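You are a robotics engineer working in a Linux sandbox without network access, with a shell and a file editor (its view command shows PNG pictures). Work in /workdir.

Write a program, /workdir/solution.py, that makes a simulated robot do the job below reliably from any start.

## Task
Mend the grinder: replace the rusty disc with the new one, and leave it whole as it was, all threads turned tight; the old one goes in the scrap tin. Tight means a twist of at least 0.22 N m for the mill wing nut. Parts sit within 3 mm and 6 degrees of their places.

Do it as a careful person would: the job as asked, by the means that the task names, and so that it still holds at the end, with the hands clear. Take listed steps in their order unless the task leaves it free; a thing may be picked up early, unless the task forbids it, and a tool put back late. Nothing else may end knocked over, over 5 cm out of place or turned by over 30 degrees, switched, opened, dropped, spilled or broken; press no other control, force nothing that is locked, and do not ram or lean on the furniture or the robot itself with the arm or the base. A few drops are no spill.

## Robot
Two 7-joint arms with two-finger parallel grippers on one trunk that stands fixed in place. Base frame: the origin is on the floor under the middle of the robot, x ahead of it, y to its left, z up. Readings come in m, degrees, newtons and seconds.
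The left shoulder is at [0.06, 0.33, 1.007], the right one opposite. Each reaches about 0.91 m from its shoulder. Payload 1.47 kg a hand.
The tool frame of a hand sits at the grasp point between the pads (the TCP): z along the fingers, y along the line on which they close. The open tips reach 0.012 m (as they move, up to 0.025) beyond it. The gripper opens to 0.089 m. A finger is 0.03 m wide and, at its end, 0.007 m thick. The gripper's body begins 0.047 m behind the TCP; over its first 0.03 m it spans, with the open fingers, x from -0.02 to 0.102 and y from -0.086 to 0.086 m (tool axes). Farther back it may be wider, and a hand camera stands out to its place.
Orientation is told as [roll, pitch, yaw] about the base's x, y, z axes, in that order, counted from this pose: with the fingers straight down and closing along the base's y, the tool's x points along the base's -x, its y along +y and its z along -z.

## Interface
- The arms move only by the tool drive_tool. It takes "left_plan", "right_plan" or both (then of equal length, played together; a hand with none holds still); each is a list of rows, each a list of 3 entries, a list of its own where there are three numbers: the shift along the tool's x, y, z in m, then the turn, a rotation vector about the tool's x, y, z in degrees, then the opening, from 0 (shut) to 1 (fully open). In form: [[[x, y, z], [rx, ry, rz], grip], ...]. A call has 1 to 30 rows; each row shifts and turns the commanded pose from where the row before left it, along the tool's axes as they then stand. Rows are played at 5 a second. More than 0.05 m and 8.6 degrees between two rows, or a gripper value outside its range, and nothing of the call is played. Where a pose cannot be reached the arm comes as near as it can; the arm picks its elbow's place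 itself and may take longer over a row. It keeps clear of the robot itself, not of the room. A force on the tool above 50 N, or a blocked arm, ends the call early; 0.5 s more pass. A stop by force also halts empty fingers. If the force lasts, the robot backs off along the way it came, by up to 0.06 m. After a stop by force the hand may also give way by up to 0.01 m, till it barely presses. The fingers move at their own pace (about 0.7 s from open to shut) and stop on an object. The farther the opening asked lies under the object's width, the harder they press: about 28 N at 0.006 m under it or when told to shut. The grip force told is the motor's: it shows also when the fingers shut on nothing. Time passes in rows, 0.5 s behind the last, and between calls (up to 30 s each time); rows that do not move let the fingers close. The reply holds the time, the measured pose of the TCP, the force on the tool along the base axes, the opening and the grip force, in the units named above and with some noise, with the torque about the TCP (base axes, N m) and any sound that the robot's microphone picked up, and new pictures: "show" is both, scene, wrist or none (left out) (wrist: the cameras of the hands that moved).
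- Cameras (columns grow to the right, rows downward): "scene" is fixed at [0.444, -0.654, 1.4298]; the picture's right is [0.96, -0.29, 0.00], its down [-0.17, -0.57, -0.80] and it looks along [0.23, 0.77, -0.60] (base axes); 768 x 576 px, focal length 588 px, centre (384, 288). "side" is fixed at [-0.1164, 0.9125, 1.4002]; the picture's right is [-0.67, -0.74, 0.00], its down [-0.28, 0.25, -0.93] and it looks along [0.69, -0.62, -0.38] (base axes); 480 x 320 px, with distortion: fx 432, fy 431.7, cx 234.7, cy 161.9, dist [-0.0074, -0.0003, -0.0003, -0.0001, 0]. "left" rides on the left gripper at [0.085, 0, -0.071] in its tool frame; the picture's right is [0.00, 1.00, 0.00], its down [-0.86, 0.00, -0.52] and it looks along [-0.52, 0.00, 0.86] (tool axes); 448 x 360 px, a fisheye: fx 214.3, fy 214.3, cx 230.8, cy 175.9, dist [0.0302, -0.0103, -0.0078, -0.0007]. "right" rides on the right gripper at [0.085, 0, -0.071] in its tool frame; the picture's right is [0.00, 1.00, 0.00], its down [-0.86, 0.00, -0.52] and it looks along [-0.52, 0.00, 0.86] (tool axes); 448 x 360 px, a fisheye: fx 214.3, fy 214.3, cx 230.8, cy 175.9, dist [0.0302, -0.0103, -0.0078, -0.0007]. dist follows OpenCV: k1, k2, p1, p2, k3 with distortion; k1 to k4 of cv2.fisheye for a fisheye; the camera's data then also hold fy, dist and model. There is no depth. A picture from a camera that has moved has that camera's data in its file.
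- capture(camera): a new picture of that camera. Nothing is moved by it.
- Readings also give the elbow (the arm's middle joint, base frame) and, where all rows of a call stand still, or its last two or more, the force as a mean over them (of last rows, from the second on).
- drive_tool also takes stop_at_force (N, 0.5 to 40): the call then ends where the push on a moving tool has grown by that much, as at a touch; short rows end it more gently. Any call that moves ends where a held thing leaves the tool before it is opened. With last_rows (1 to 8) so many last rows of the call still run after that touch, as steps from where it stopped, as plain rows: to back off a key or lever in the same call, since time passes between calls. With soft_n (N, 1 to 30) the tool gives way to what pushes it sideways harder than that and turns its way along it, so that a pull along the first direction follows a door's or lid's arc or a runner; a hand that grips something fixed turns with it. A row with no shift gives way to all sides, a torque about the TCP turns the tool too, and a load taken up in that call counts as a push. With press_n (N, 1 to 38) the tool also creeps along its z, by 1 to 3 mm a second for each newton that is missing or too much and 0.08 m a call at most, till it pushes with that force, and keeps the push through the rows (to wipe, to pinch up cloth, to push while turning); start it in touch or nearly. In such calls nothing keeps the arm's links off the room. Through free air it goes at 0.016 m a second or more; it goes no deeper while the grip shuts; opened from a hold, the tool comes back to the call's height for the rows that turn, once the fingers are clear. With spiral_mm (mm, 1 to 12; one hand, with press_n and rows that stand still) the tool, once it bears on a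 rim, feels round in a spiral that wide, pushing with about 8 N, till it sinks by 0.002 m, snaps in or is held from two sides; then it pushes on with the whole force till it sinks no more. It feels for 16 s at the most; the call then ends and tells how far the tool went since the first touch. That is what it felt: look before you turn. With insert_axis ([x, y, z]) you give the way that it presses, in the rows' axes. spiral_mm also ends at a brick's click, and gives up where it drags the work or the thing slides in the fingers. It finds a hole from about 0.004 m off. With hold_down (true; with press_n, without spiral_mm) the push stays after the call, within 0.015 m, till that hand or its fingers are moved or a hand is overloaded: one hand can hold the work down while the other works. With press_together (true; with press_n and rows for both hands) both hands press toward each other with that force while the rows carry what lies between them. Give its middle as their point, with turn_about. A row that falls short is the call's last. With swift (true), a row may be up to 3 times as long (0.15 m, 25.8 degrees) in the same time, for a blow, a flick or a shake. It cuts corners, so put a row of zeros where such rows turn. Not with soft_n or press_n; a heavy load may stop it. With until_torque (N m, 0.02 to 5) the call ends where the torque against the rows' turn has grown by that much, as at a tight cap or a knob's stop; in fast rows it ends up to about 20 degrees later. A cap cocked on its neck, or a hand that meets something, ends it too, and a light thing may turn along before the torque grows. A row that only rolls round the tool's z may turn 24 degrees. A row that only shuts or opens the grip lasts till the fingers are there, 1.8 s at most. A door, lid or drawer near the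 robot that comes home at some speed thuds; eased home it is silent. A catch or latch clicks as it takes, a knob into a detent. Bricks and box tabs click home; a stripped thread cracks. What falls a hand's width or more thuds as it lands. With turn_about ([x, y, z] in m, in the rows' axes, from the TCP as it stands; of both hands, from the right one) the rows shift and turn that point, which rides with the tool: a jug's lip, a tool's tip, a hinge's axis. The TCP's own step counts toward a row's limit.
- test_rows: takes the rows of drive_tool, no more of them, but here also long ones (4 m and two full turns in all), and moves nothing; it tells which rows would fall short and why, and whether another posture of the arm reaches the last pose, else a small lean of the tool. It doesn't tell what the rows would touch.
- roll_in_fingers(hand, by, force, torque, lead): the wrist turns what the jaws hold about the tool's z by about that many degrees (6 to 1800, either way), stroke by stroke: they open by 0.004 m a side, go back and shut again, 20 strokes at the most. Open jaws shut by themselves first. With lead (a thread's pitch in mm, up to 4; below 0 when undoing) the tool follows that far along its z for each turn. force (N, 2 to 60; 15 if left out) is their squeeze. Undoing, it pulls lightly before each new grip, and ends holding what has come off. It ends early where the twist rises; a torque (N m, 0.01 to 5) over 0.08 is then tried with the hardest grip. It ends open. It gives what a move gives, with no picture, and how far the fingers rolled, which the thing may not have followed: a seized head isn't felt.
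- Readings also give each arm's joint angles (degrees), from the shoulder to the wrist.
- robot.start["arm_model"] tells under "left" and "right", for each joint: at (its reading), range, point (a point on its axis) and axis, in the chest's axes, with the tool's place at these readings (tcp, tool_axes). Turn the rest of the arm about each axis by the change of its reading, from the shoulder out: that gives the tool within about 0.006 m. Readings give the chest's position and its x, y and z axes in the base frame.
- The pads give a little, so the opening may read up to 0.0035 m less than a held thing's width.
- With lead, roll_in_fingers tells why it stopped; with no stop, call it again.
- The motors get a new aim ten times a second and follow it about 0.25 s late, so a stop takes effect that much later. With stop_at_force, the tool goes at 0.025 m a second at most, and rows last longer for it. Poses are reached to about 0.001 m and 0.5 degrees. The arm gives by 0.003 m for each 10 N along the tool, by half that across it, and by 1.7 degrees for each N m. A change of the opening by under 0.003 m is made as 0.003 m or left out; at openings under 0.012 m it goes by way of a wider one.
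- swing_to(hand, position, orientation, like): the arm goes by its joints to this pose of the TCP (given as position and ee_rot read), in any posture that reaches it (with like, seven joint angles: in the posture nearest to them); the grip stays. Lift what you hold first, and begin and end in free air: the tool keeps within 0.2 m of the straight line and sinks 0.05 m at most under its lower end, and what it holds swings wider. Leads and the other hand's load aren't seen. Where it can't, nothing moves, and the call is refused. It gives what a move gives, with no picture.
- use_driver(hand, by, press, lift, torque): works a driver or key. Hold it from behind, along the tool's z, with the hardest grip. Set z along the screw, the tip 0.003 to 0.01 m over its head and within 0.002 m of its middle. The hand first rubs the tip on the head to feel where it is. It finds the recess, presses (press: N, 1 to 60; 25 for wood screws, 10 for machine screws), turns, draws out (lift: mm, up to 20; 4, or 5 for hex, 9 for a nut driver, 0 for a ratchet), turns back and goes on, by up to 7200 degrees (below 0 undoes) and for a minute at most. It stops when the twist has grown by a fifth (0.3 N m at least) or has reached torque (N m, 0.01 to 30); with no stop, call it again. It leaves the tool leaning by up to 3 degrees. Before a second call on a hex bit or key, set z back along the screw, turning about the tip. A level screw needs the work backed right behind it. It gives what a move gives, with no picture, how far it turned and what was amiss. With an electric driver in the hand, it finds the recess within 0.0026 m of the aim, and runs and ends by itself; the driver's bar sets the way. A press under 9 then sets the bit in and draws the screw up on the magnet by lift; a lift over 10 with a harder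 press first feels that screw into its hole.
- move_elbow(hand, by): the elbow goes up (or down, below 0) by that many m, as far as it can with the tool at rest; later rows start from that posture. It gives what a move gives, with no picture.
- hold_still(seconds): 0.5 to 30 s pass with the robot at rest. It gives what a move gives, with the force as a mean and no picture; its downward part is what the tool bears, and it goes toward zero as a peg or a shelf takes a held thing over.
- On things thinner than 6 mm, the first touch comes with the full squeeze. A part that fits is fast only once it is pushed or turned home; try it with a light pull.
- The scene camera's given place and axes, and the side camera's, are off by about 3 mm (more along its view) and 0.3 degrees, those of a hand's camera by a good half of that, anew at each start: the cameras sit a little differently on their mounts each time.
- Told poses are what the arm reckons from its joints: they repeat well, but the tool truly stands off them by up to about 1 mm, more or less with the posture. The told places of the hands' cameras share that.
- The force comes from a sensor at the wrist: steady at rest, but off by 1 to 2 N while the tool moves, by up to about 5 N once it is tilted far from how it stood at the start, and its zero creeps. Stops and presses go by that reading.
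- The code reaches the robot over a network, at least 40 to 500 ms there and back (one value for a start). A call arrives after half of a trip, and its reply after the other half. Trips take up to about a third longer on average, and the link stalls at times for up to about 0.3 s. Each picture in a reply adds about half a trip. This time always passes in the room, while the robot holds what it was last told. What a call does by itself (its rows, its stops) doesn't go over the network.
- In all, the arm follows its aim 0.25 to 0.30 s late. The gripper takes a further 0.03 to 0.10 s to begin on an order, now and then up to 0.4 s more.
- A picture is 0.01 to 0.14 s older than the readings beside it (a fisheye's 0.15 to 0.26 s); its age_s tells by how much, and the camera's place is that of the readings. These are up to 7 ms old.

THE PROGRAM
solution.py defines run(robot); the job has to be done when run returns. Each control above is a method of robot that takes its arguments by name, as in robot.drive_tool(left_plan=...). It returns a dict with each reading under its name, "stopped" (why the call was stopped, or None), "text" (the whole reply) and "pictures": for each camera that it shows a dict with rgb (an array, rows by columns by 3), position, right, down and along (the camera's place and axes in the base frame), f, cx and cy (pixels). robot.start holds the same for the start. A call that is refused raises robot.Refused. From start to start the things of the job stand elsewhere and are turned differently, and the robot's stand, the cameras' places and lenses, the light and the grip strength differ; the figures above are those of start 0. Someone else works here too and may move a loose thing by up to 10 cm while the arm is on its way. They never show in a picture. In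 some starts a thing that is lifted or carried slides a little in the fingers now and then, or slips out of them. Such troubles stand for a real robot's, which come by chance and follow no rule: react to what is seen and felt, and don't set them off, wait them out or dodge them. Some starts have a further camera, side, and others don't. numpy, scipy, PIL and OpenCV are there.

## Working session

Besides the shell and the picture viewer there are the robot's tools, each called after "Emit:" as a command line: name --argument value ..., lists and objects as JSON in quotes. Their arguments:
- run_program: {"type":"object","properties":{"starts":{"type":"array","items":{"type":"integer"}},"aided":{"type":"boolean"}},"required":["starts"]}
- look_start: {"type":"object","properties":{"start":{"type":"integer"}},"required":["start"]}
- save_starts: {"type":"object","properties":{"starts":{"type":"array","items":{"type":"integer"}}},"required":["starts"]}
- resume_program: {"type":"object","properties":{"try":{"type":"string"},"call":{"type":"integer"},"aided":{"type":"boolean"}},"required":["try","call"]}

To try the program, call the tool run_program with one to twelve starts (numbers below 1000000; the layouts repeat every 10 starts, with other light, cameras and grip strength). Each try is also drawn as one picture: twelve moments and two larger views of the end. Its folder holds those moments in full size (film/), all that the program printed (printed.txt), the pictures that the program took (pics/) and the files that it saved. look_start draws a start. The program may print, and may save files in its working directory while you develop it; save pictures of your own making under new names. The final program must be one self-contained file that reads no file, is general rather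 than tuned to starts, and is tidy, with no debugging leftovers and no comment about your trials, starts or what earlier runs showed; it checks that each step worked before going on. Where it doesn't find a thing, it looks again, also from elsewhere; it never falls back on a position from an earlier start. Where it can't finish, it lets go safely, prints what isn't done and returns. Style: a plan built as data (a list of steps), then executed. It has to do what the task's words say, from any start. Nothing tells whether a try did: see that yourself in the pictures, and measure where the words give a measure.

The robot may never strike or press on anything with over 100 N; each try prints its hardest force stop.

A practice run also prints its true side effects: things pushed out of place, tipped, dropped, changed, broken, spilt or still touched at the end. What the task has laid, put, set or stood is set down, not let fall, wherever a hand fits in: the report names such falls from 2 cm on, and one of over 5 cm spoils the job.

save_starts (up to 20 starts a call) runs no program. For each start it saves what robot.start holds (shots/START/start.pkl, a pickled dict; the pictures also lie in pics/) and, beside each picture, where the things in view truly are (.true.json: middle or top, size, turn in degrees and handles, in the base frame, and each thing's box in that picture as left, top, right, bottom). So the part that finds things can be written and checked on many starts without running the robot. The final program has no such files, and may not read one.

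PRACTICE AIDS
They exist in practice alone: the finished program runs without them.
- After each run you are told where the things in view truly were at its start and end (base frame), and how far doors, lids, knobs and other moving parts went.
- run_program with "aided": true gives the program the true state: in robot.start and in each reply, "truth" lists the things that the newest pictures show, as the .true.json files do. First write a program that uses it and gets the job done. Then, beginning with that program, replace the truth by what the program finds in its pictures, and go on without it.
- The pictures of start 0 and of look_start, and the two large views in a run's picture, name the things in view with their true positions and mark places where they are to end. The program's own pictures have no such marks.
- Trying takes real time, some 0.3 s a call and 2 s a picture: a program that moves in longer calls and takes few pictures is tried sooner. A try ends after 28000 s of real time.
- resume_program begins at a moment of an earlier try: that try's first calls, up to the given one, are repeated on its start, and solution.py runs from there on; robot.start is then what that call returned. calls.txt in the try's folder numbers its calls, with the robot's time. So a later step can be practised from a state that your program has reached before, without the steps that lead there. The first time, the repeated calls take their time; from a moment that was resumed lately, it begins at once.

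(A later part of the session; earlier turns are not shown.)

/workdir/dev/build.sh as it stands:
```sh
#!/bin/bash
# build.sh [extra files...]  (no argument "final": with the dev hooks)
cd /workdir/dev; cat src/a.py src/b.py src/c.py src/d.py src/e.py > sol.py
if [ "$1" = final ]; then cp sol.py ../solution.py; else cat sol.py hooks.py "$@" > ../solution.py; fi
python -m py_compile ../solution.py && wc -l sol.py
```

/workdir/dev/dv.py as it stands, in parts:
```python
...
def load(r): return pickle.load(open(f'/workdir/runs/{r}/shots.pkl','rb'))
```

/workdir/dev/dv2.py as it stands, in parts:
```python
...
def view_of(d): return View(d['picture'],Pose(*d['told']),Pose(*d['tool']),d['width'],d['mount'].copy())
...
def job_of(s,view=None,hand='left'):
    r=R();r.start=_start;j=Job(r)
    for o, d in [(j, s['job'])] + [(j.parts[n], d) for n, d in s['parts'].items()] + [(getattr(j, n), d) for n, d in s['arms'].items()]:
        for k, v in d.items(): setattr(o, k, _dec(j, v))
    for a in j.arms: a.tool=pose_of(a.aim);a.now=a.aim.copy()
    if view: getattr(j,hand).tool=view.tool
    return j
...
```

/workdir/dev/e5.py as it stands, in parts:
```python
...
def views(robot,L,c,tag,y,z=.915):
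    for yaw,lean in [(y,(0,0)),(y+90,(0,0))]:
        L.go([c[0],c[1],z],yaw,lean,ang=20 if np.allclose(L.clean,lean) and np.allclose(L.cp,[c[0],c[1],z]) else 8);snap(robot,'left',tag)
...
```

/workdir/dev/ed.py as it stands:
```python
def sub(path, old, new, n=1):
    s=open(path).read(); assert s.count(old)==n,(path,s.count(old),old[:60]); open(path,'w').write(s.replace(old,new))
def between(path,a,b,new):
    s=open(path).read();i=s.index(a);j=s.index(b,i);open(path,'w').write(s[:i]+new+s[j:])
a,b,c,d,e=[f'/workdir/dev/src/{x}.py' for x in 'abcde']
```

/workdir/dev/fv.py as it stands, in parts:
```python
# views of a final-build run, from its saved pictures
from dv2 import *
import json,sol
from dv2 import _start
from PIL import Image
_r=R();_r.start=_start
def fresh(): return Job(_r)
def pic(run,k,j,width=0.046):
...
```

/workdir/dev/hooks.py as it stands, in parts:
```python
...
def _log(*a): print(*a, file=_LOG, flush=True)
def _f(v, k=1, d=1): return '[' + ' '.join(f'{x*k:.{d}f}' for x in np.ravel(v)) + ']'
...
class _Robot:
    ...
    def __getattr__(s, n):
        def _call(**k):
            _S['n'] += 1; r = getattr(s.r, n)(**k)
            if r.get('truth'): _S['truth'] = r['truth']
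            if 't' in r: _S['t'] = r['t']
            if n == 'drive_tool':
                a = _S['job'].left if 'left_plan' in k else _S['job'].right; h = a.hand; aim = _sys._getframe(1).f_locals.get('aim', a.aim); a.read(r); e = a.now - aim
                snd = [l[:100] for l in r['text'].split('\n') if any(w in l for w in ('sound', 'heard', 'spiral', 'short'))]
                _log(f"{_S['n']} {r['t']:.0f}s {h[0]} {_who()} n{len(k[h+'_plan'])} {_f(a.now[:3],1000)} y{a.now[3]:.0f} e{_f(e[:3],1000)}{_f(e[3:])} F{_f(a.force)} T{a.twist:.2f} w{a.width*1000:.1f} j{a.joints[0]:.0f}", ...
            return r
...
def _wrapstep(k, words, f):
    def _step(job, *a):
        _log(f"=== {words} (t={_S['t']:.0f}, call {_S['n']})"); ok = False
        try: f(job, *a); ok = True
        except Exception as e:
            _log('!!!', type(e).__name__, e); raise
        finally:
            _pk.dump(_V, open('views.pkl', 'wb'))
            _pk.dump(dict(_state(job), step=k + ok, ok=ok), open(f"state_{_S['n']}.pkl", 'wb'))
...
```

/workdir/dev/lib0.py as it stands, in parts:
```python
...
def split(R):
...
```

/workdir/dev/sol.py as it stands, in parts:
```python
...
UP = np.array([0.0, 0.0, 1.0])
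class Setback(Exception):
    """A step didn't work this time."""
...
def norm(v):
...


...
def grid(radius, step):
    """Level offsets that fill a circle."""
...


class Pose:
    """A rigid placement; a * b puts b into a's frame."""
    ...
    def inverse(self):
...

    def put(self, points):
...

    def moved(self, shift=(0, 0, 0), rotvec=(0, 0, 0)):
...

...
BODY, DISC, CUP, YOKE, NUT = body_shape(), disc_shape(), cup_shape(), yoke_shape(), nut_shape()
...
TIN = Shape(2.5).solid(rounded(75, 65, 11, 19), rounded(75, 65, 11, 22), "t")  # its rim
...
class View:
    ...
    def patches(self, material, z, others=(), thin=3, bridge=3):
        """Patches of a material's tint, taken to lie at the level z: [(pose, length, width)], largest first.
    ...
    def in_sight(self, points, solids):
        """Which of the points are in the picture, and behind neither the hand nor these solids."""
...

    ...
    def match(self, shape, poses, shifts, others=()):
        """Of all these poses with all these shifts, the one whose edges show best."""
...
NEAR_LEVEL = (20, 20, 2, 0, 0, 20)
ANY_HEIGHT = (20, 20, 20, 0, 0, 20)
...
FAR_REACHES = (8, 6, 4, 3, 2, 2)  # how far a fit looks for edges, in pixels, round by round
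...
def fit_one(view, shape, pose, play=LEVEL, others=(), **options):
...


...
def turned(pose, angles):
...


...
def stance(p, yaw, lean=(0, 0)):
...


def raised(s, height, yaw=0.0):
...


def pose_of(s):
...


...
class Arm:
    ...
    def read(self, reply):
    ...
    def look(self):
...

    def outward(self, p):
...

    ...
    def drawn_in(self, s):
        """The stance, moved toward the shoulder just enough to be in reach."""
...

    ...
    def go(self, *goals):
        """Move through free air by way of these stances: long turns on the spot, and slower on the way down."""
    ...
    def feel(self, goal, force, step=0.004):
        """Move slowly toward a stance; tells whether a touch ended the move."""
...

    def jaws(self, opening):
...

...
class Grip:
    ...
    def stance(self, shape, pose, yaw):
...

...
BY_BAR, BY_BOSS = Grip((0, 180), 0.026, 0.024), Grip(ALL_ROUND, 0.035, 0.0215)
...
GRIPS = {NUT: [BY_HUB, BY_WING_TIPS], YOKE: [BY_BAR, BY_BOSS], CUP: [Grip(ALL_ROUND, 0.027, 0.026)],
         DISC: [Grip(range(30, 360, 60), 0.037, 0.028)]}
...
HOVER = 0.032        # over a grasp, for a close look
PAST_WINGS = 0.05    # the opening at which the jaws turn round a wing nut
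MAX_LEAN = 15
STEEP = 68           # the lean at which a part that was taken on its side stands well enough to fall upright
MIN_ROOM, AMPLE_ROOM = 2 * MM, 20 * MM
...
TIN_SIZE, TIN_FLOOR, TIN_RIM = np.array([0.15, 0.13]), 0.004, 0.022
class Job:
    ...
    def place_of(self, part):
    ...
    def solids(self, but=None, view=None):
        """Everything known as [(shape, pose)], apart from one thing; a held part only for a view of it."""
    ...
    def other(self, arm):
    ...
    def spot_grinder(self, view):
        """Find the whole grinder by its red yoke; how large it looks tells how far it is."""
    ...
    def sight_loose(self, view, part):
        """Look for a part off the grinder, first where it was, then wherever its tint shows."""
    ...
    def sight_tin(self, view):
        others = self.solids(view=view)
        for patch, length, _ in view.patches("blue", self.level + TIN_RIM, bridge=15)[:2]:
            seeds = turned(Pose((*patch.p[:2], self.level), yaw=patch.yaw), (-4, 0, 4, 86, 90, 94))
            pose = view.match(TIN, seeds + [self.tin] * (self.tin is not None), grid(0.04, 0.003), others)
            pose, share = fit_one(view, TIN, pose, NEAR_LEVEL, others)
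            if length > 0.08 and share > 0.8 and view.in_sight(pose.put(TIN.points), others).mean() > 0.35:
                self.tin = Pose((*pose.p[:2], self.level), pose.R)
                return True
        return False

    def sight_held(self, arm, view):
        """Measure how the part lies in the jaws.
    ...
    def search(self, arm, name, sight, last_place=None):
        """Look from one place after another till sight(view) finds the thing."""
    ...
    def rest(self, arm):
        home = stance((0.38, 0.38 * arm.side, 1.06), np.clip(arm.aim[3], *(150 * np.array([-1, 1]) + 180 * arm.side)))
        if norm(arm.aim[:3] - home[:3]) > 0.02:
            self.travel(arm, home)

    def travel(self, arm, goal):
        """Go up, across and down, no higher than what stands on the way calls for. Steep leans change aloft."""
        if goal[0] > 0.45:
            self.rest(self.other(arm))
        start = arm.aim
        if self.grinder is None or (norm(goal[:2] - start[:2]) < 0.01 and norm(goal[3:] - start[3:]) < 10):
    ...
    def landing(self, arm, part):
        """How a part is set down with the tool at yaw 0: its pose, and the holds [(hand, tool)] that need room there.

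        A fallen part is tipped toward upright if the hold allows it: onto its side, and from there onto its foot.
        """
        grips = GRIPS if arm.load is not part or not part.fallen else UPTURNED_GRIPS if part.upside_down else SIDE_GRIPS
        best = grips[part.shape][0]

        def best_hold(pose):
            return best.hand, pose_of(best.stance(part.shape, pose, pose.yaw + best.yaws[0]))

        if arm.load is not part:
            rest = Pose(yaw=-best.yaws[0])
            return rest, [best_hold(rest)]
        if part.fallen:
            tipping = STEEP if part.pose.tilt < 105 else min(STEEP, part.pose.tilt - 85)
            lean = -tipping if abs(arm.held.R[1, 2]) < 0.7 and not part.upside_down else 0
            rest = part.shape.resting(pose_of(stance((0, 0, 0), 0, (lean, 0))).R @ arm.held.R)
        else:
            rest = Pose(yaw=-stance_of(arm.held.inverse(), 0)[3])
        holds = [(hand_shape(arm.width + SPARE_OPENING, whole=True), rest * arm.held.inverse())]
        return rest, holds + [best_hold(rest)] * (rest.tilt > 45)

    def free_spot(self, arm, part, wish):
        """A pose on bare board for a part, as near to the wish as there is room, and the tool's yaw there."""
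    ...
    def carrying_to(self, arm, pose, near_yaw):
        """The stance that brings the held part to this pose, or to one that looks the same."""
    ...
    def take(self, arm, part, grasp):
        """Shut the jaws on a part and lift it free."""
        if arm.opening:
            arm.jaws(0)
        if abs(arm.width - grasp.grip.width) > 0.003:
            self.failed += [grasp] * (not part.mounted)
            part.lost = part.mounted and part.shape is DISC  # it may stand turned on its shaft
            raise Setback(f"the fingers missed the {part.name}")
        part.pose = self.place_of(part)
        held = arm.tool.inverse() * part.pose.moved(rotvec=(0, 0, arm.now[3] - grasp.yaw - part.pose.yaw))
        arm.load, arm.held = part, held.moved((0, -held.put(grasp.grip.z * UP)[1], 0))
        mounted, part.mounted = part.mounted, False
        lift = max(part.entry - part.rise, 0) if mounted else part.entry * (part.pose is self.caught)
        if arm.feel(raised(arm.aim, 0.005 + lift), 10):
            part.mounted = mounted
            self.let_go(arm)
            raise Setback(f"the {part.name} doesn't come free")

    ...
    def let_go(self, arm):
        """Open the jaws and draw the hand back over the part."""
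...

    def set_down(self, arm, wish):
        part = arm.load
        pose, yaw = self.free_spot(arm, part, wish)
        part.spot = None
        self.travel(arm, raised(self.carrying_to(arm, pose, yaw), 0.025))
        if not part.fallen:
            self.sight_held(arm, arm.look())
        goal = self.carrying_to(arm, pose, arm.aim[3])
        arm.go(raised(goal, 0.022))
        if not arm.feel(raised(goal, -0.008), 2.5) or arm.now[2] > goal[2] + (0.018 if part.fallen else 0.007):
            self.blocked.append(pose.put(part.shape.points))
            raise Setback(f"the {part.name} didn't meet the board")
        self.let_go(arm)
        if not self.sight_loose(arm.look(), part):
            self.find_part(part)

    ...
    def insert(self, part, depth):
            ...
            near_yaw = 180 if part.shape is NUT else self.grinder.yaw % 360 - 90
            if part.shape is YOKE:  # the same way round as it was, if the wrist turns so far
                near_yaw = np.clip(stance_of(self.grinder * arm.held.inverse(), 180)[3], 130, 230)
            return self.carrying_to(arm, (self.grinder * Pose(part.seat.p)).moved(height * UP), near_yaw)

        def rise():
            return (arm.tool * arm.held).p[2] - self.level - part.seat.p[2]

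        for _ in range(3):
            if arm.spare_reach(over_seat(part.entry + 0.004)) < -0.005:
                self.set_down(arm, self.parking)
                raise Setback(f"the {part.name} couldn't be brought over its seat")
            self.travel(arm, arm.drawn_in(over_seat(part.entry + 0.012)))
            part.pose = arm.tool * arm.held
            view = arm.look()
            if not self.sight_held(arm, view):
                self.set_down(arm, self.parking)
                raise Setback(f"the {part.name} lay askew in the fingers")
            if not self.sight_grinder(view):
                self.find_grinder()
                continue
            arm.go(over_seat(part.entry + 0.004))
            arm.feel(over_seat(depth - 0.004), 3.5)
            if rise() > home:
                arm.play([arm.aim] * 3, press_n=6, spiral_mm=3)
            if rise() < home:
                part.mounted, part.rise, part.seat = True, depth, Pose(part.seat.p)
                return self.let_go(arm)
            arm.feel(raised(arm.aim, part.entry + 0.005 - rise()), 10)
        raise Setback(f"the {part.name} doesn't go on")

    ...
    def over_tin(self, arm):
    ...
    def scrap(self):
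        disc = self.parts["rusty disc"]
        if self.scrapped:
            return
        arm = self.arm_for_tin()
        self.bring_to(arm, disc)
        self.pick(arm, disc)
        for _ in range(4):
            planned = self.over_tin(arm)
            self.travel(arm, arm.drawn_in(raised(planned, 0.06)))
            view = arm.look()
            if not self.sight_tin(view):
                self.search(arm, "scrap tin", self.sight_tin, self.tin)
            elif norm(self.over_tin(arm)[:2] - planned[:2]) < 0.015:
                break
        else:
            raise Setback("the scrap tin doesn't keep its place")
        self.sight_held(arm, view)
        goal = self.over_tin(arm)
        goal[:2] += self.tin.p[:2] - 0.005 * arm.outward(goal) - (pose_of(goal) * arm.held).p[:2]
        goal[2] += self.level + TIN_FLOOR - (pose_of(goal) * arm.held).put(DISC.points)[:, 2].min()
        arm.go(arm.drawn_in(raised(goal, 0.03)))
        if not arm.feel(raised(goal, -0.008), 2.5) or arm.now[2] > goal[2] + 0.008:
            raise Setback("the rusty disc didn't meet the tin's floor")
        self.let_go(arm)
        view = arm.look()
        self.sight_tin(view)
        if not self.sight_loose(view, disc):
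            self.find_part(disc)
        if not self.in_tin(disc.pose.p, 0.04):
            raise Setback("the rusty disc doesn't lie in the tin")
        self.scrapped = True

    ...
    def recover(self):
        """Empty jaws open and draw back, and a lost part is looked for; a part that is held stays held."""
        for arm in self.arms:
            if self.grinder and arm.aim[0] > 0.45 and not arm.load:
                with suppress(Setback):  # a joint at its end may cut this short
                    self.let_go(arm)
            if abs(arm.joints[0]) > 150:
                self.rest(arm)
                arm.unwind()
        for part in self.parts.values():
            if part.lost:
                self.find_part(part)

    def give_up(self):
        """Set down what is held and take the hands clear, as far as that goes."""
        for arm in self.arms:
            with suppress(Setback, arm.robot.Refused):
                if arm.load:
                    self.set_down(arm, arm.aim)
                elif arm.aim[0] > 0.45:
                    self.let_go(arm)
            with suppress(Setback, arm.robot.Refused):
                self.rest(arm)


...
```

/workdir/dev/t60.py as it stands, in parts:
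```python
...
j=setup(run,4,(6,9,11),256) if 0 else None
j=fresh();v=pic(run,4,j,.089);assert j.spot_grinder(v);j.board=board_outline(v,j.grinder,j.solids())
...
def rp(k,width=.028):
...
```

View /workdir/dev/m.png

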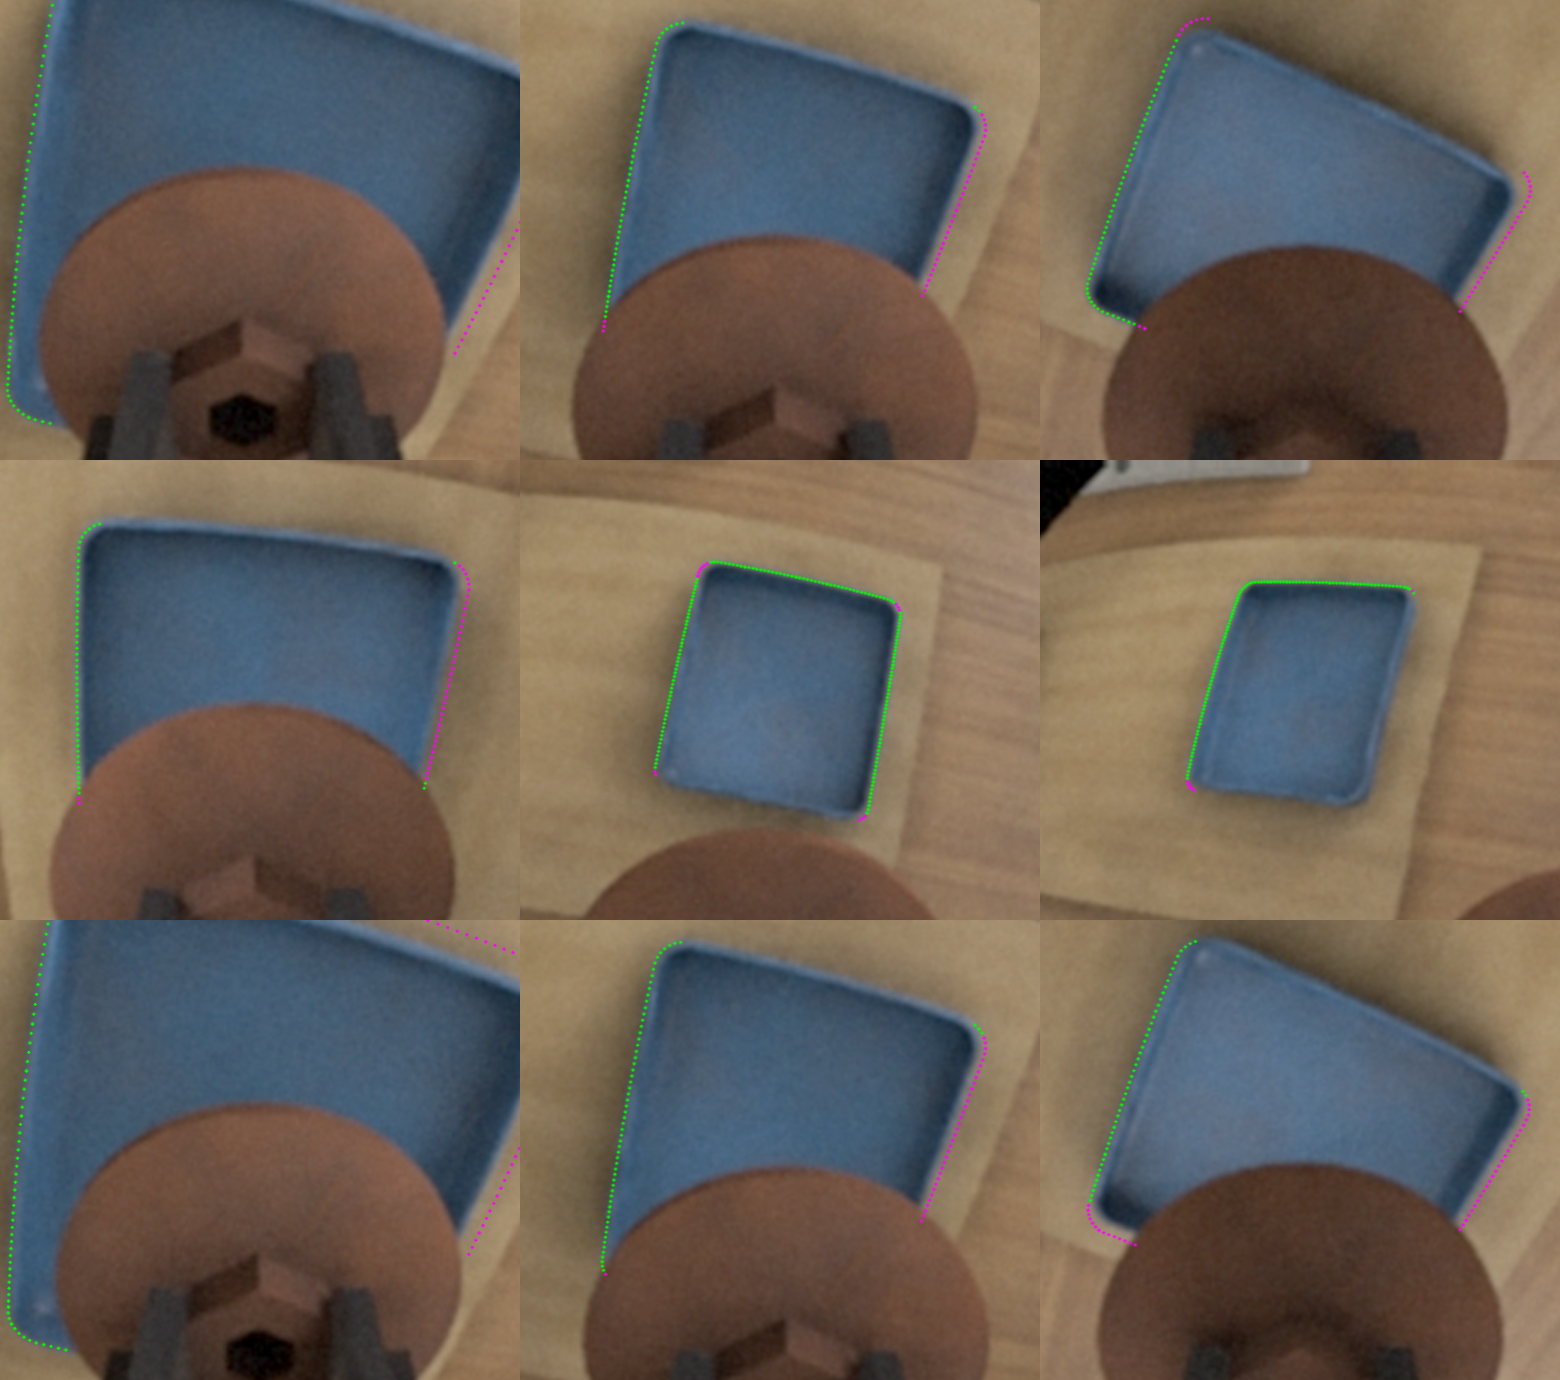

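```bash
cd /workdir/dev; python - <<'EOF'
import json,glob
S=set()
for f in glob.glob('/workdir/shots/*/pics/000_scene.true.json'):
    d=json.load(open(f)); d=d if isinstance(d,list) else d.get('things',d)
    for t in d:
        if 'tin' in t['name']: S.add(json.dumps({k:t[k] for k in t if k in('name','size')}))
print(S)
EOF
grep -h "sight_tin" ../runs/0[1-5]*/log.txt | sed -E 's/.*sight_tin<([a-z_]*).*share ([0-9.]*) .*/\1 \2/' | awk '{k=$1" "int($2*10)/10; c[k]++} END{for(k in c) print k,c[k]}' | sort
for d in ../runs/0{21,47,51,56}_*; do echo -n "$(basename $d):$(ls $d/pics | grep -c 'right.png') "; done
```

```text
{'{"name": "scrap tin", "size": [0.12, 0.14]}'}
scrap 0.5 1
scrap 0.6 1
scrap 0.7 1
scrap 0.9 37
scrap 1 15
search 0.9 6
sight 0 4
sight 0.3 1
sight 0.4 1
sight 0.9 53
sight 1 6
021_start100:4 021_start101:4 021_start102:4 021_start103:1 021_start104:5 021_start105:1 021_start106:4 021_start107:4 021_start108:4 021_start109:1 021_start110:4 021_start111:4 047_start140:5 047_start141:5 047_start142:4 047_start143:4 047_start144:5 047_start145:1 047_start146:4 047_start147:6 047_start148:4 047_start149:1 051_start150:4 051_start151:4 051_start152:4 051_start153:4 051_start154:5 051_start155:1 051_start156:4 051_start157:4 051_start158:5 051_start159:1 051_start160:4 051_start161:4 056_start162:4 056_start163:1 056_start164:2 056_start165:1 056_start166:4 056_start167:4 056_start168:122 056_start169:1 056_start170:4 056_start171:4 056_start172:4 056_start173:4 
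```

```bash
cd /workdir/dev; cat > t61.py <<'EOF'
exec(open('t60.py').read().split('ims=[]')[0])
import glob,os
def test(view,j,others,tag,truth=None):
    for patch,length,_ in view.patches("blue", j.level + TIN_RIM, bridge=15)[:2]:
        seeds = turned(Pose((*patch.p[:2], j.level), yaw=patch.yaw), (-4, 0, 4, 86, 90, 94))
        pose0 = view.match(TIN, seeds + [j.tin]*(j.tin is not None), grid(0.04, 0.003), others)
        o=f'{tag} L{length:.3f}'
        for play,re in ((NEAR_LEVEL,(4,3,2,2)),((20,20,10,0,0,20),FAR_REACHES),(ANY_HEIGHT,FAR_REACHES)):
            pose, share = fit_one(view, TIN, pose0, play, others,reaches=re)
            o+=f' | {share:.2f} z{(pose.p[2]-j.level)*1e3:.0f}'+(f' e{norm(pose.p[:2]-truth)*1e3:.0f}' if truth is not None else '')
        o+=f' vis{view.in_sight(pose.put(TIN.points), others).mean():.2f}'
        if length>.08: print(o)
for k in (479,481,483,485,487,489,491,493,495):
    view=rp(k);arm.tool=view.tool
    arm.held=(pose_of(GRIPS[DISC][0].stance(DISC,Pose(),30))).inverse()
    test(view,j,j.solids(view=view),k,np.array([.734,-.172]))
n=0
for f in sorted(glob.glob('/workdir/runs/0[1-4]*/views.pkl')):
    run=f.split('/')[-2]
    if 'sight_tin' not in open(f.replace('views.pkl','log.txt')).read(): continue
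    try: R_=pickle.load(open(f,'rb'))
    except Exception: continue
    for k,d in enumerate(R_):
        if any(x[0]=='T' for x in d['fits']):
            try:
                v=view_of(d);jj=job_of(d['state'],v,d['hand'])
                if jj.grinder is None:
                    assert jj.spot_grinder(v)
                t=[t for t in (d['truth'] or []) if 'tin' in t['name']]
                tr=np.array((t[0].get('centre') or t[0].get('top'))[:2]) if t else None
                test(v,jj,jj.solids(view=v),f"{run}:{k} {d['hand'][0]} {d['who'][:10]}",tr)
            except Exception as e: print(run,k,'ERR',repr(e)[:80])
EOF
timeout 550 python t61.py 2>&1 | cut -c1-150 > o0.txt; head -12 o0.txt; wc -l o0.txt; tail -n +12 o0.txt | awk -F'|' '{split($2,a," ");split($3,b," ");split($4,c," "); if (a[1]<0.88||b[1]<0.88||c[1]<0.88|| substr(b[3],2)+0>6) print}' | head -50
```

```text
[725.1 139.2 731.3] y-95 t0 0.8678491131651261 [-0.64  1.26  0.   -0.07 -0.24 -0.02]
True [ 733.9 -168.3  731.3] y179 t0
479 L0.143 | 0.56 z0 e5 | 0.95 z-5 e2 | 0.95 z-5 e2 vis0.68
481 L0.126 | 0.60 z-0 e2 | 0.94 z-5 e2 | 0.94 z-5 e2 vis0.64
483 L0.145 | 0.61 z1 e6 | 0.98 z-6 e1 | 0.98 z-6 e1 vis0.68
485 L0.145 | 0.55 z1 e4 | 0.97 z-5 e4 | 0.97 z-5 e4 vis0.65
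487 L0.145 | 0.92 z-2 e3 | 1.00 z-6 e3 | 1.00 z-7 e3 vis1.00
489 L0.145 | 0.94 z1 e2 | 0.96 z-1 e1 | 1.00 z-9 e6 vis1.00
491 L0.143 | 0.41 z0 e5 | 0.96 z-6 e3 | 0.96 z-6 e3 vis0.67
493 L0.132 | 0.65 z-0 e2 | 0.98 z-4 e2 | 0.98 z-5 e2 vis0.66
495 L0.145 | 0.55 z-0 e2 | 0.91 z-5 e2 | 0.96 z-6 e2 vis0.69
013_start42:0 l search<sur L0.147 | 0.98 z-0 e2 | 1.00 z-3 e4 | 1.00 z-6 e6 vis1.00
133 o0.txt
013_start44:0 l search<sur L0.138 | 0.00 z0 e8 | 0.00 z0 e8 | 0.00 z0 e8 vis0.46
013_start50:42 r scrap<run< L0.125 | 0.62 z0 e8 | 1.00 z-4 e3 | 1.00 z-4 e3 vis0.76
013_start64:0 l search<sur L0.139 | 0.00 z0 e11 | 0.00 z0 e11 | 0.00 z0 e11 vis0.45
014_start74:0 l search<sur L0.150 | 0.42 z0 e23 | 0.00 z0 e23 | 0.00 z0 e23 vis0.53
014_start76:0 l search<sur L0.146 | 0.96 z-0 e8 | 0.98 z-2 e8 | 1.00 z-7 e9 vis1.00
019_start84:0 l search<sur L0.134 | 0.00 z0 e4 | 0.00 z0 e4 | 0.00 z0 e4 vis0.45
022_start124:0 l search<sur L0.151 | 0.34 z-0 e31 | 0.00 z0 e29 | 0.00 z0 e29 vis0.54
033_start134:0 l search<sur L0.152 | 0.43 z-0 e31 | 0.00 z0 e30 | 0.00 z0 e30 vis0.55
042_start137:2 r scrap<run< L0.124 | 0.50 z-0 e7 | 1.00 z-4 e2 | 0.99 z-4 e2 vis0.81
```

```bash
cd /workdir/dev; cat > p23.py <<'EOF'
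from ed import *
# tin
sub(e, "            pose, share = fit_one(view, TIN, pose, NEAR_LEVEL, others)\n",
       "            pose, share = fit_one(view, TIN, pose, ANY_HEIGHT, others, reaches=FAR_REACHES)\n")
between(e, "        for _ in range(4):\n            planned = self.over_tin(arm)", "        self.let_go(arm)\n        view = arm.look()", '''        for _ in range(4):
            planned = self.over_tin(arm)
            self.travel(arm, arm.drawn_in(raised(planned, 0.06)))
            view = arm.look()
            self.sight_held(arm, view)
            if not self.sight_tin(view):
                self.search(arm, "scrap tin", self.sight_tin, self.tin)
            if norm(self.over_tin(arm)[:2] - planned[:2]) < 0.015:
                break
        else:
            raise Setback("the scrap tin doesn't keep its place")
        goal = self.over_tin(arm)
        goal[:2] += self.tin.p[:2] - 0.005 * arm.outward(goal) - (pose_of(goal) * arm.held).p[:2]
        goal[2] += self.level + TIN_FLOOR - (pose_of(goal) * arm.held).put(DISC.points)[:, 2].min()
        self.travel(arm, arm.drawn_in(raised(goal, MAX_SLIDE)))
        if not self.lower(arm, goal, 0.008):
            raise Setback("the rusty disc didn't meet the tin's floor")
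''')
# slid parts
sub(e, "PAST_WINGS = 0.05 ", "MAX_SLIDE = 0.033    # how far a part may slide down the fingers and still hang in them\nPAST_WINGS = 0.05 ")
between(e, "    def set_down(self, arm, wish):", "        self.let_go(arm)\n        if not self.sight_loose(arm.look(), part):", '''    def lower(self, arm, goal, slack):
        """Feel the held part down till it bears. Tells whether it did so at this stance, or at most so much higher.

        An early touch may also mean that the part has slid down the fingers, so the next try counts on that.
        """
        if not arm.feel(raised(goal, -MAX_SLIDE - 0.01), 2.5):
            return False
        early = arm.now[2] - goal[2]
        arm.held = arm.tool.inverse() * (arm.tool * arm.held).moved(-early * UP)
        return early < slack

    def set_down(self, arm, wish):
        part = arm.load
        pose, yaw = self.free_spot(arm, part, wish)
        part.spot = None
        self.travel(arm, raised(self.carrying_to(arm, pose, yaw), MAX_SLIDE))
        slack = 0.018 if part.fallen else 0.007 if self.sight_held(arm, arm.look()) else 0.028
        goal = self.carrying_to(arm, pose, arm.aim[3])
        arm.go(raised(goal, MAX_SLIDE))
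        if not self.lower(arm, goal, slack):
            self.blocked.append(pose.put(part.shape.points))
            raise Setback(f"the {part.name} didn't meet the board")
''')
sub(e, '''        raise Setback(f"the {part.name} doesn't go on")''', '''        self.set_down(arm, self.parking)  # for a fresh hold
        raise Setback(f"the {part.name} doesn't go on")''')
sub(e, '''            with suppress(Setback, arm.robot.Refused):
                if arm.load:
                    self.set_down(arm, arm.aim)
                elif arm.aim[0] > 0.45:
                    self.let_go(arm)
''', '''            for _ in range(3):
                with suppress(Setback, arm.robot.Refused):
                    if arm.load:
                        self.set_down(arm, arm.aim)
                    elif arm.aim[0] > 0.45:
                        self.let_go(arm)
                    break
''')
# posture
sub(e, "MAX_LEAN = 15\n", "WOUND = 60           # the shoulder's turn from which, on reaching out, the elbow may swing wide into the room\nMAX_LEAN = 15\n")
sub(e, '''            self.travel(arm, home)

    def travel(self, arm, goal):
        """Go up, across and down, no higher than what stands on the way calls for. Steep leans change aloft."""
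        if goal[0] > 0.45:
            self.rest(self.other(arm))
''', '''            self.cross(arm, home)

    def unwind(self, arm):
        self.rest(arm)
        with suppress(arm.robot.Refused):
            arm.unwind()

    def travel(self, arm, goal):
        """Go to a stance over the table, with the other arm out of the way and the elbow kept in."""
        self.rest(self.other(arm))
        if abs(arm.joints[0]) > WOUND and not arm.load:
            self.unwind(arm)
        self.cross(arm, goal)

    def cross(self, arm, goal):
        """Go up, across and down, no higher than what stands on the way calls for. Steep leans change aloft."""
''')
sub(e, '''            if abs(arm.joints[0]) > 150:
                self.rest(arm)
                arm.unwind()
''', '''            if abs(arm.joints[0]) > 2 * WOUND:
                self.unwind(arm)
''')
EOF
python p23.py && ./build.sh && awk 'length>120' sol.py; diff src_v10/e.py src/e.py | head -150
python - <<'EOF'
import re
s=open('/workdir/dev/hooks.py').read()
s=s.replace("for w in ('sound', 'heard', 'spiral', 'short'))]","for w in ('sound', 'heard', 'spiral', 'short', 'leant', 'hardest press'))]")
s=s.replace(""" j{a.joints[0]:.0f}", (r""",""" j{a.joints[0]:.0f} el{r[h+'_elbow'][1]*1000:.0f}", (r""")
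s=s.replace("""            return r
        return _call""","""            if n == 'swing_to': _log(_S['n'], f"{r['t']:.0f}s SWING", k['hand'], _f(r[k['hand']+'_joint angles'],1,0), _f(r[k['hand']+'_position'],1000), r['stopped'], [l[:100] for l in r['text'].split('\\n') if 'leant' in l])
            return r
        return _call""")
open('/workdir/dev/hooks.py','w').write(s)
EOF
cat > t62.py <<'EOF'
from fv import *
run='056_start163'
j=fresh();y=j.parts['yoke'];y.mounted=False;arm=j.left;arm.load=y
for k in (209,214,219,224,228):
    v=pic(run,k,j,.018);arm.tool=v.tool;arm.held=pose_of(BY_BAR.stance(YOKE,Pose(),0)).inverse();print(k,j.sight_held(arm,v))
EOF
python t62.py
```

```text
1778 sol.py
137a138
> MAX_SLIDE = 0.033    # how far a part may slide down the fingers and still hang in them
138a140
> WOUND = 60           # the shoulder's turn from which, on reaching out, the elbow may swing wide into the room
355c357
<             pose, share = fit_one(view, TIN, pose, NEAR_LEVEL, others)
---
>             pose, share = fit_one(view, TIN, pose, ANY_HEIGHT, others, reaches=FAR_REACHES)
449c451,456
<             self.travel(arm, home)
---
>             self.cross(arm, home)
> 
>     def unwind(self, arm):
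>         self.rest(arm)
>         with suppress(arm.robot.Refused):
>             arm.unwind()
451a459,465
>         """Go to a stance over the table, with the other arm out of the way and the elbow kept in."""
>         self.rest(self.other(arm))
>         if abs(arm.joints[0]) > WOUND and not arm.load:
>             self.unwind(arm)
>         self.cross(arm, goal)
> 
>     def cross(self, arm, goal):
453,454d466
<         if goal[0] > 0.45:
<             self.rest(self.other(arm))
633a646,656
>     def lower(self, arm, goal, slack):
>         """Feel the held part down till it bears. Tells whether it did so at this stance, or at most so much higher.
> 
>         An early touch may also mean that the part has slid down the fingers, so the next try counts on that.
>         """
>         if not arm.feel(raised(goal, -MAX_SLIDE - 0.01), 2.5):
>             return False
>         early = arm.now[2] - goal[2]
>         arm.held = arm.tool.inverse() * (arm.tool * arm.held).moved(-early * UP)
>         return early < slack
> 
638,640c661,662
<         self.travel(arm, raised(self.carrying_to(arm, pose, yaw), 0.025))
<         if not part.fallen:
<             self.sight_held(arm, arm.look())
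---
>         self.travel(arm, raised(self.carrying_to(arm, pose, yaw), MAX_SLIDE))
>         slack = 0.018 if part.fallen else 0.007 if self.sight_held(arm, arm.look()) else 0.028
642,643c664,665
<         arm.go(raised(goal, 0.022))
<         if not arm.feel(raised(goal, -0.008), 2.5) or arm.now[2] > goal[2] + (0.018 if part.fallen else 0.007):
---
>         arm.go(raised(goal, MAX_SLIDE))
>         if not self.lower(arm, goal, slack):
718a741
>         self.set_down(arm, self.parking)  # for a fresh hold
991a1015
>             self.sight_held(arm, view)
994c1018
<             elif norm(self.over_tin(arm)[:2] - planned[:2]) < 0.015:
---
>             if norm(self.over_tin(arm)[:2] - planned[:2]) < 0.015:
998d1021
<         self.sight_held(arm, view)
1002,1003c1025,1026
<         arm.go(arm.drawn_in(raised(goal, 0.03)))
<         if not arm.feel(raised(goal, -0.008), 2.5) or arm.now[2] > goal[2] + 0.008:
---
>         self.travel(arm, arm.drawn_in(raised(goal, MAX_SLIDE)))
>         if not self.lower(arm, goal, 0.008):
1026,1028c1049,1050
<             if abs(arm.joints[0]) > 150:
<                 self.rest(arm)
<                 arm.unwind()
---
>             if abs(arm.joints[0]) > 2 * WOUND:
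>                 self.unwind(arm)
1036,1040c1058,1064
<             with suppress(Setback, arm.robot.Refused):
<                 if arm.load:
<                     self.set_down(arm, arm.aim)
<                 elif arm.aim[0] > 0.45:
<                     self.let_go(arm)
---
>             for _ in range(3):
>                 with suppress(Setback, arm.robot.Refused):
>                     if arm.load:
>                         self.set_down(arm, arm.aim)
>                     elif arm.aim[0] > 0.45:
>                         self.let_go(arm)
>                     break
209 False
214 False
219 False
224 False
228 False
```

Emit:
save_starts --starts '[164]'

```text
shots/164: start.pkl, pics/000_scene.true.json, pics/000_right.true.json, pics/000_left.true.json, pics/000_side.true.json
```

```bash
cd /workdir/dev; python -c "
import pickle;s=pickle.load(open('/workdir/shots/164/start.pkl','rb'));print(s['left_joint angles'],s['left_position'],s['right_joint angles'])"
cat > x_knob.py <<'EOF'

_take = Job.take; _K = {}
def _take2(s, arm, part, grasp):
    if part.shape is not YOKE or _K.get(part.mounted): return _take(s, arm, part, grasp)
    _K[part.mounted] = True; _log('KNOB HOLD', part.mounted)
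    part.pose = s.place_of(part); held = arm.tool.inverse() * part.pose
    arm.go(raised(arm.aim, 0.025)); arm.go(raised(arm.aim, 0, 25)); arm.jaws(0)
    arm.load, arm.held, part.mounted = part, held, False
    arm.feel(raised(arm.aim, 0.03), 10)
Job.take = _take2
EOF
./build.sh x_knob.py
```

```text
[85.4, -33.8, -48.7, 117.5, -24.8, 86.7, -136.5] [0.417, 0.1999, 1.0736] [47.1, -15.8, -9.3, 107.1, -2.5, 88.5, -141.8]
1778 sol.py
```

Emit:
run_program --starts '[163,164,168,8]' --aided true

```text
start 163: the program ran to its end; ended at 906 s after 447 calls; force stops 0; side effects: none; picture: runs/060_start163/film.png
truly, at the start (base frame, m): spare corn grinder middle [0.723, 0.168, 0.801], turned -64.0 degrees; fixed grinding ring middle [0.738, 0.176, 0.804], turned -64.0 degrees; new disc middle [0.578, -0.026, 0.74], turned 106.0 degrees; brass thrust cup middle [0.738, 0.176, 0.838], turned -64.0 degrees; red mill yoke middle [0.738, 0.176, 0.865], turned -64.0 degrees; mill wing nut middle [0.709, 0.235, 0.867], turned -64.0 degrees; mill wing nut middle [0.768, 0.117, 0.867], turned -64.0 degrees; rusty disc middle [0.738, 0.176, 0.819], turned -64.0 degrees; scrap tin top [0.703, -0.248, 0.734], turned -92.0 degrees
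truly, at the end (base frame, m): spare corn grinder middle [0.723, 0.17, 0.801], turned -64.0 degrees; fixed grinding ring middle [0.738, 0.177, 0.804], turned -64.0 degrees; new disc middle [0.738, 0.177, 0.819], turned 176.0 degrees; brass thrust cup middle [0.739, 0.177, 0.838], turned 61.0 degrees; red mill yoke middle [0.738, 0.177, 0.865], turned -64.0 degrees; mill wing nut middle [0.709, 0.237, 0.867], turned -84.0 degrees; mill wing nut middle [0.768, 0.118, 0.867], turned -89.0 degrees; rusty disc middle [0.699, -0.246, 0.744], turned -83.0 degrees; scrap tin top [0.703, -0.248, 0.734], turned -92.0 degrees
take off the rusty disc: the rusty disc slipped out of the fingers
put on the yoke: the yoke lay askew in the fingers
The grinder is mended and the rusty disc lies in the scrap tin.

start 164: the program ran to its end; ended at 842 s after 470 calls; force stops 0; side effects: none; picture: runs/060_start164/film.png
truly, at the start (base frame, m): spare corn grinder middle [0.701, 0.199, 0.801], turned -114.0 degrees; fixed grinding ring middle [0.718, 0.192, 0.804], turned -114.0 degrees; new disc middle [0.619, -0.052, 0.74], turned -179.0 degrees; brass thrust cup middle [0.718, 0.192, 0.838], turned -114.0 degrees; red mill yoke middle [0.718, 0.192, 0.865], turned -114.0 degrees; mill wing nut middle [0.744, 0.253, 0.867], turned -114.0 degrees; mill wing nut middle [0.691, 0.132, 0.867], turned -114.0 degrees; rusty disc middle [0.718, 0.192, 0.819], turned -114.0 degrees; scrap tin top [0.741, -0.302, 0.734], turned -90.0 degrees
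truly, at the end (base frame, m): spare corn grinder middle [0.7, 0.201, 0.801], turned -113.0 degrees; fixed grinding ring middle [0.716, 0.194, 0.804], turned -113.0 degrees; new disc middle [0.715, 0.194, 0.819], turned -174.0 degrees; brass thrust cup middle [0.715, 0.193, 0.838], turned -120.0 degrees; red mill yoke middle [0.716, 0.194, 0.865], turned -113.0 degrees; mill wing nut middle [0.742, 0.255, 0.867], turned 44.0 degrees; mill wing nut middle [0.69, 0.133, 0.867], turned -135.0 degrees; rusty disc middle [0.739, -0.301, 0.744], turned -88.0 degrees; scrap tin top [0.741, -0.302, 0.734], turned -90.0 degrees
put on the yoke: the yoke lay askew in the fingers
The grinder is mended and the rusty disc lies in the scrap tin.

start 168: the program ran to its end; ended at 882 s after 473 calls; force stops 0; side effects: none; picture: runs/060_start168/film.png
truly, at the start (base frame, m): spare corn grinder middle [0.707, 0.141, 0.801], turned -95.0 degrees; fixed grinding ring middle [0.725, 0.139, 0.804], turned -95.0 degrees; new disc middle [0.715, -0.042, 0.74], turned 176.0 degrees; brass thrust cup middle [0.725, 0.139, 0.838], turned -95.0 degrees; red mill yoke middle [0.725, 0.139, 0.865], turned -95.0 degrees; mill wing nut middle [0.731, 0.205, 0.867], turned -95.0 degrees; mill wing nut middle [0.719, 0.073, 0.867], turned -95.0 degrees; rusty disc middle [0.725, 0.139, 0.819], turned -95.0 degrees; scrap tin top [0.734, -0.172, 0.734], turned -92.0 degrees
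truly, at the end (base frame, m): spare corn grinder middle [0.72, 0.134, 0.801], turned -74.0 degrees; fixed grinding ring middle [0.738, 0.139, 0.804], turned -74.0 degrees; new disc middle [0.737, 0.139, 0.819], turned -134.0 degrees; brass thrust cup middle [0.737, 0.138, 0.838], turned -35.0 degrees; red mill yoke middle [0.737, 0.139, 0.865], turned -74.0 degrees; mill wing nut middle [0.719, 0.203, 0.867], turned -96.0 degrees; mill wing nut middle [0.755, 0.076, 0.867], turned 84.0 degrees; rusty disc middle [0.73, -0.17, 0.744], turned 103.0 degrees; scrap tin top [0.734, -0.171, 0.734], turned -92.0 degrees
take off the second wing nut: the left arm fell short of its aim
put on the yoke: the yoke lay askew in the fingers
The grinder is mended and the rusty disc lies in the scrap tin.

start 8: the program ran to its end; ended at 792 s after 449 calls; force stops 0; side effects: none; picture: runs/060_start8/film.png
truly, at the start (base frame, m): spare corn grinder middle [0.707, 0.141, 0.801], turned -95.0 degrees; fixed grinding ring middle [0.725, 0.139, 0.804], turned -95.0 degrees; new disc middle [0.715, -0.042, 0.74], turned 176.0 degrees; brass thrust cup middle [0.725, 0.139, 0.838], turned -95.0 degrees; red mill yoke middle [0.725, 0.139, 0.865], turned -95.0 degrees; mill wing nut middle [0.731, 0.205, 0.867], turned -95.0 degrees; mill wing nut middle [0.719, 0.073, 0.867], turned -95.0 degrees; rusty disc middle [0.725, 0.139, 0.819], turned -95.0 degrees; scrap tin top [0.734, -0.172, 0.734], turned -92.0 degrees
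truly, at the end (base frame, m): spare corn grinder middle [0.707, 0.141, 0.801], turned -95.0 degrees; fixed grinding ring middle [0.725, 0.139, 0.804], turned -95.0 degrees; new disc middle [0.725, 0.139, 0.819], turned -156.0 degrees; brass thrust cup middle [0.725, 0.139, 0.838], turned -112.0 degrees; red mill yoke middle [0.724, 0.139, 0.865], turned -95.0 degrees; mill wing nut middle [0.731, 0.205, 0.867], turned 60.0 degrees; mill wing nut middle [0.718, 0.074, 0.867], turned 63.0 degrees; rusty disc middle [0.73, -0.17, 0.744], turned -77.0 degrees; scrap tin top [0.734, -0.172, 0.734], turned -92.0 degrees
put on the yoke: the yoke lay askew in the fingers
The grinder is mended and the rusty disc lies in the scrap tin.
```

```bash
cd /workdir; grep -c "leant\|hardest press" runs/060_*/log.txt; grep -H "SWING" runs/060_*/log.txt | cut -c1-200; for f in runs/060_*/log.txt; do grep -o " l play.* el[0-9]*" $f | grep -o "j-\?[0-9]* el[0-9]*" | tr -d 'jel' | awk 'BEGIN{a=999;b=-999;c=0}{if($1<a)a=$1;if($1>b)b=$1;if($2>c)c=$2}END{print a,b,c}'; done; grep -n "slide_grinder\|!!!\|===\|short\|find_grinder" runs/060_start168/log.txt | cut -c1-260
```

```text
runs/060_start163/log.txt:0
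runs/060_start164/log.txt:0
runs/060_start168/log.txt:0
runs/060_start8/log.txt:0
runs/060_start164/log.txt:3 6s SWING left [21 -34 -22 130 -12 82 -146] [379.4 380.2 1060.2] None []
runs/060_start8/log.txt:3 5s SWING left [21 -33 -22 129 -12 82 -146] [380.3 380.8 1060.0] None []
-14 49 483
-10 60 526
-2 176 609
-6 65 543
1:=== find the grinder, the new disc and the scrap tin (t=0, call 0)
8:=== measure the grinder (t=6, call 3)
22:=== bring the grinder within reach (t=23, call 12)
24:14 LOOK 4 reach_for<slide_grinder<draw_near
29:17 31s l play<jaws<slide_grinder n1 [724.9 138.8 876.2] y85 e[-0.2 -0.5 0.4][0.0 0.1 0.1] F[0.4 0.2 0.0] T0.00 w24.2 j15 el260 
30:18 33s l play<feel<slide_grinder n6 [708.8 145.2 876.3] y85 e[3.2 -1.7 0.5][0.1 0.5 -0.2] F[8.9 -3.7 -0.3] T0.02 w24.2 j16 el263 
31:19 34s l play<slide_grinder<draw_near n1 [708.8 145.2 876.3] y85 e[0.0 0.0 0.0][0.0 0.0 0.0] F[1.1 -0.8 -0.3] T0.00 w24.2 j16 el263 
34:22 LOOK 5 slide_grinder<draw_near<run
35:    fit fit_one<sight_grinder<slide_grinder B [709.3 145.1 731.8] y-94.9 t0.0 share 0.91 moved [0.5 -0.1 0.0] ERR [0.3 0.1 2.3] y0.1 t0
36:=== choose places for the parts (t=36, call 22)
37:=== take off the first wing nut (t=36, call 22)
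133:=== take off the second wing nut (t=189, call 105)
138:109 LOOK 10 search<find_grinder<find_part
163:119 221s l play<stroke<unscrew n9 [754.9 81.0 888.3] y164 e[2.5 1.7 0.3][-123.9 3.4 -7.6] F[8.7 -0.4 -0.1] T-0.02 w16.8 j19 el240  left hand out of reach, approached as far as the arm can: row 3 (row 3: the arm is stretched; short 
164:!!! Setback the left arm fell short of its aim
168:=== take off the second wing nut (t=224, call 121)
170:123 LOOK 14 reach_for<slide_grinder<draw_near
175:126 232s l play<jaws<slide_grinder n1 [733.1 143.0 876.1] y107 e[0.2 0.1 0.3][0.1 0.0 0.0] F[0.3 -0.1 -0.1] T0.01 w24.2 j17 el253 
176:127 235s l play<feel<slide_grinder n13 [689.8 158.6 876.3] y108 e[3.7 -1.2 0.5][0.2 0.5 -0.2] F[8.1 -2.7 -0.1] T0.03 w24.2 j18 el262 
177:128 236s l play<slide_grinder<draw_near n1 [689.8 158.6 876.2] y108 e[0.0 0.0 -0.1][0.0 0.0 -0.1] F[0.3 0.1 -0.2] T-0.01 w24.2 j18 el262 
180:131 LOOK 15 slide_grinder<draw_near<take_off
181:    fit fit_one<sight_grinder<slide_grinder B [691.8 157.6 731.8] y-72.4 t0.0 share 0.92 moved [0.5 0.5 0.0] ERR [-0.2 0.6 2.3] y0.6 t0
257:=== take off the yoke (t=356, call 193)
287:=== take off the thrust cup (t=382, call 208)
307:=== take off the rusty disc (t=405, call 221)
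325:=== put on the new disc (t=428, call 234)
387:=== put on the thrust cup (t=460, call 247)
408:=== put on the yoke (t=483, call 260)
441:!!! Setback the yoke lay askew in the fingers
444:=== put on the yoke (t=515, call 278)
464:=== screw the first wing nut tight (t=536, call 291)
557:=== screw the second wing nut tight (t=681, call 369)
649:=== put the rusty disc in the scrap tin (t=823, call 446)
671:=== slide the grinder back to its place (t=856, call 461)
674:464 LOOK 53 reach_for<slide_grinder<put_back
679:467 871s l play<jaws<slide_grinder n1 [690.9 156.1 876.5] y107 e[-0.5 0.2 0.7][0.1 -0.2 -0.2] F[-0.6 0.5 1.6] T0.16 w24.2 j160 el377 
680:468 874s l play<feel<slide_grinder n13 [737.0 137.7 876.8] y107 e[-2.9 -0.7 1.0][-0.4 -0.3 -0.1] F[-7.2 2.8 2.9] T-0.05 w24.2 j175 el301 
681:469 875s l play<slide_grinder<put_back n1 [737.0 137.8 876.8] y107 e[0.0 0.1 0.0][0.0 0.0 0.0] F[-0.5 1.3 1.6] T-0.02 w24.2 j175 el302 
684:472 LOOK 54 slide_grinder<put_back<run
685:    fit fit_one<sight_grinder<slide_grinder B [737.8 137.4 731.8] y-73.8 t0.0 share 0.62 moved [0.8 -0.3 0.0] ERR [-0.2 -1.6 2.3] y0.2 t0
686:=== take the hands clear (t=877, call 472)
```

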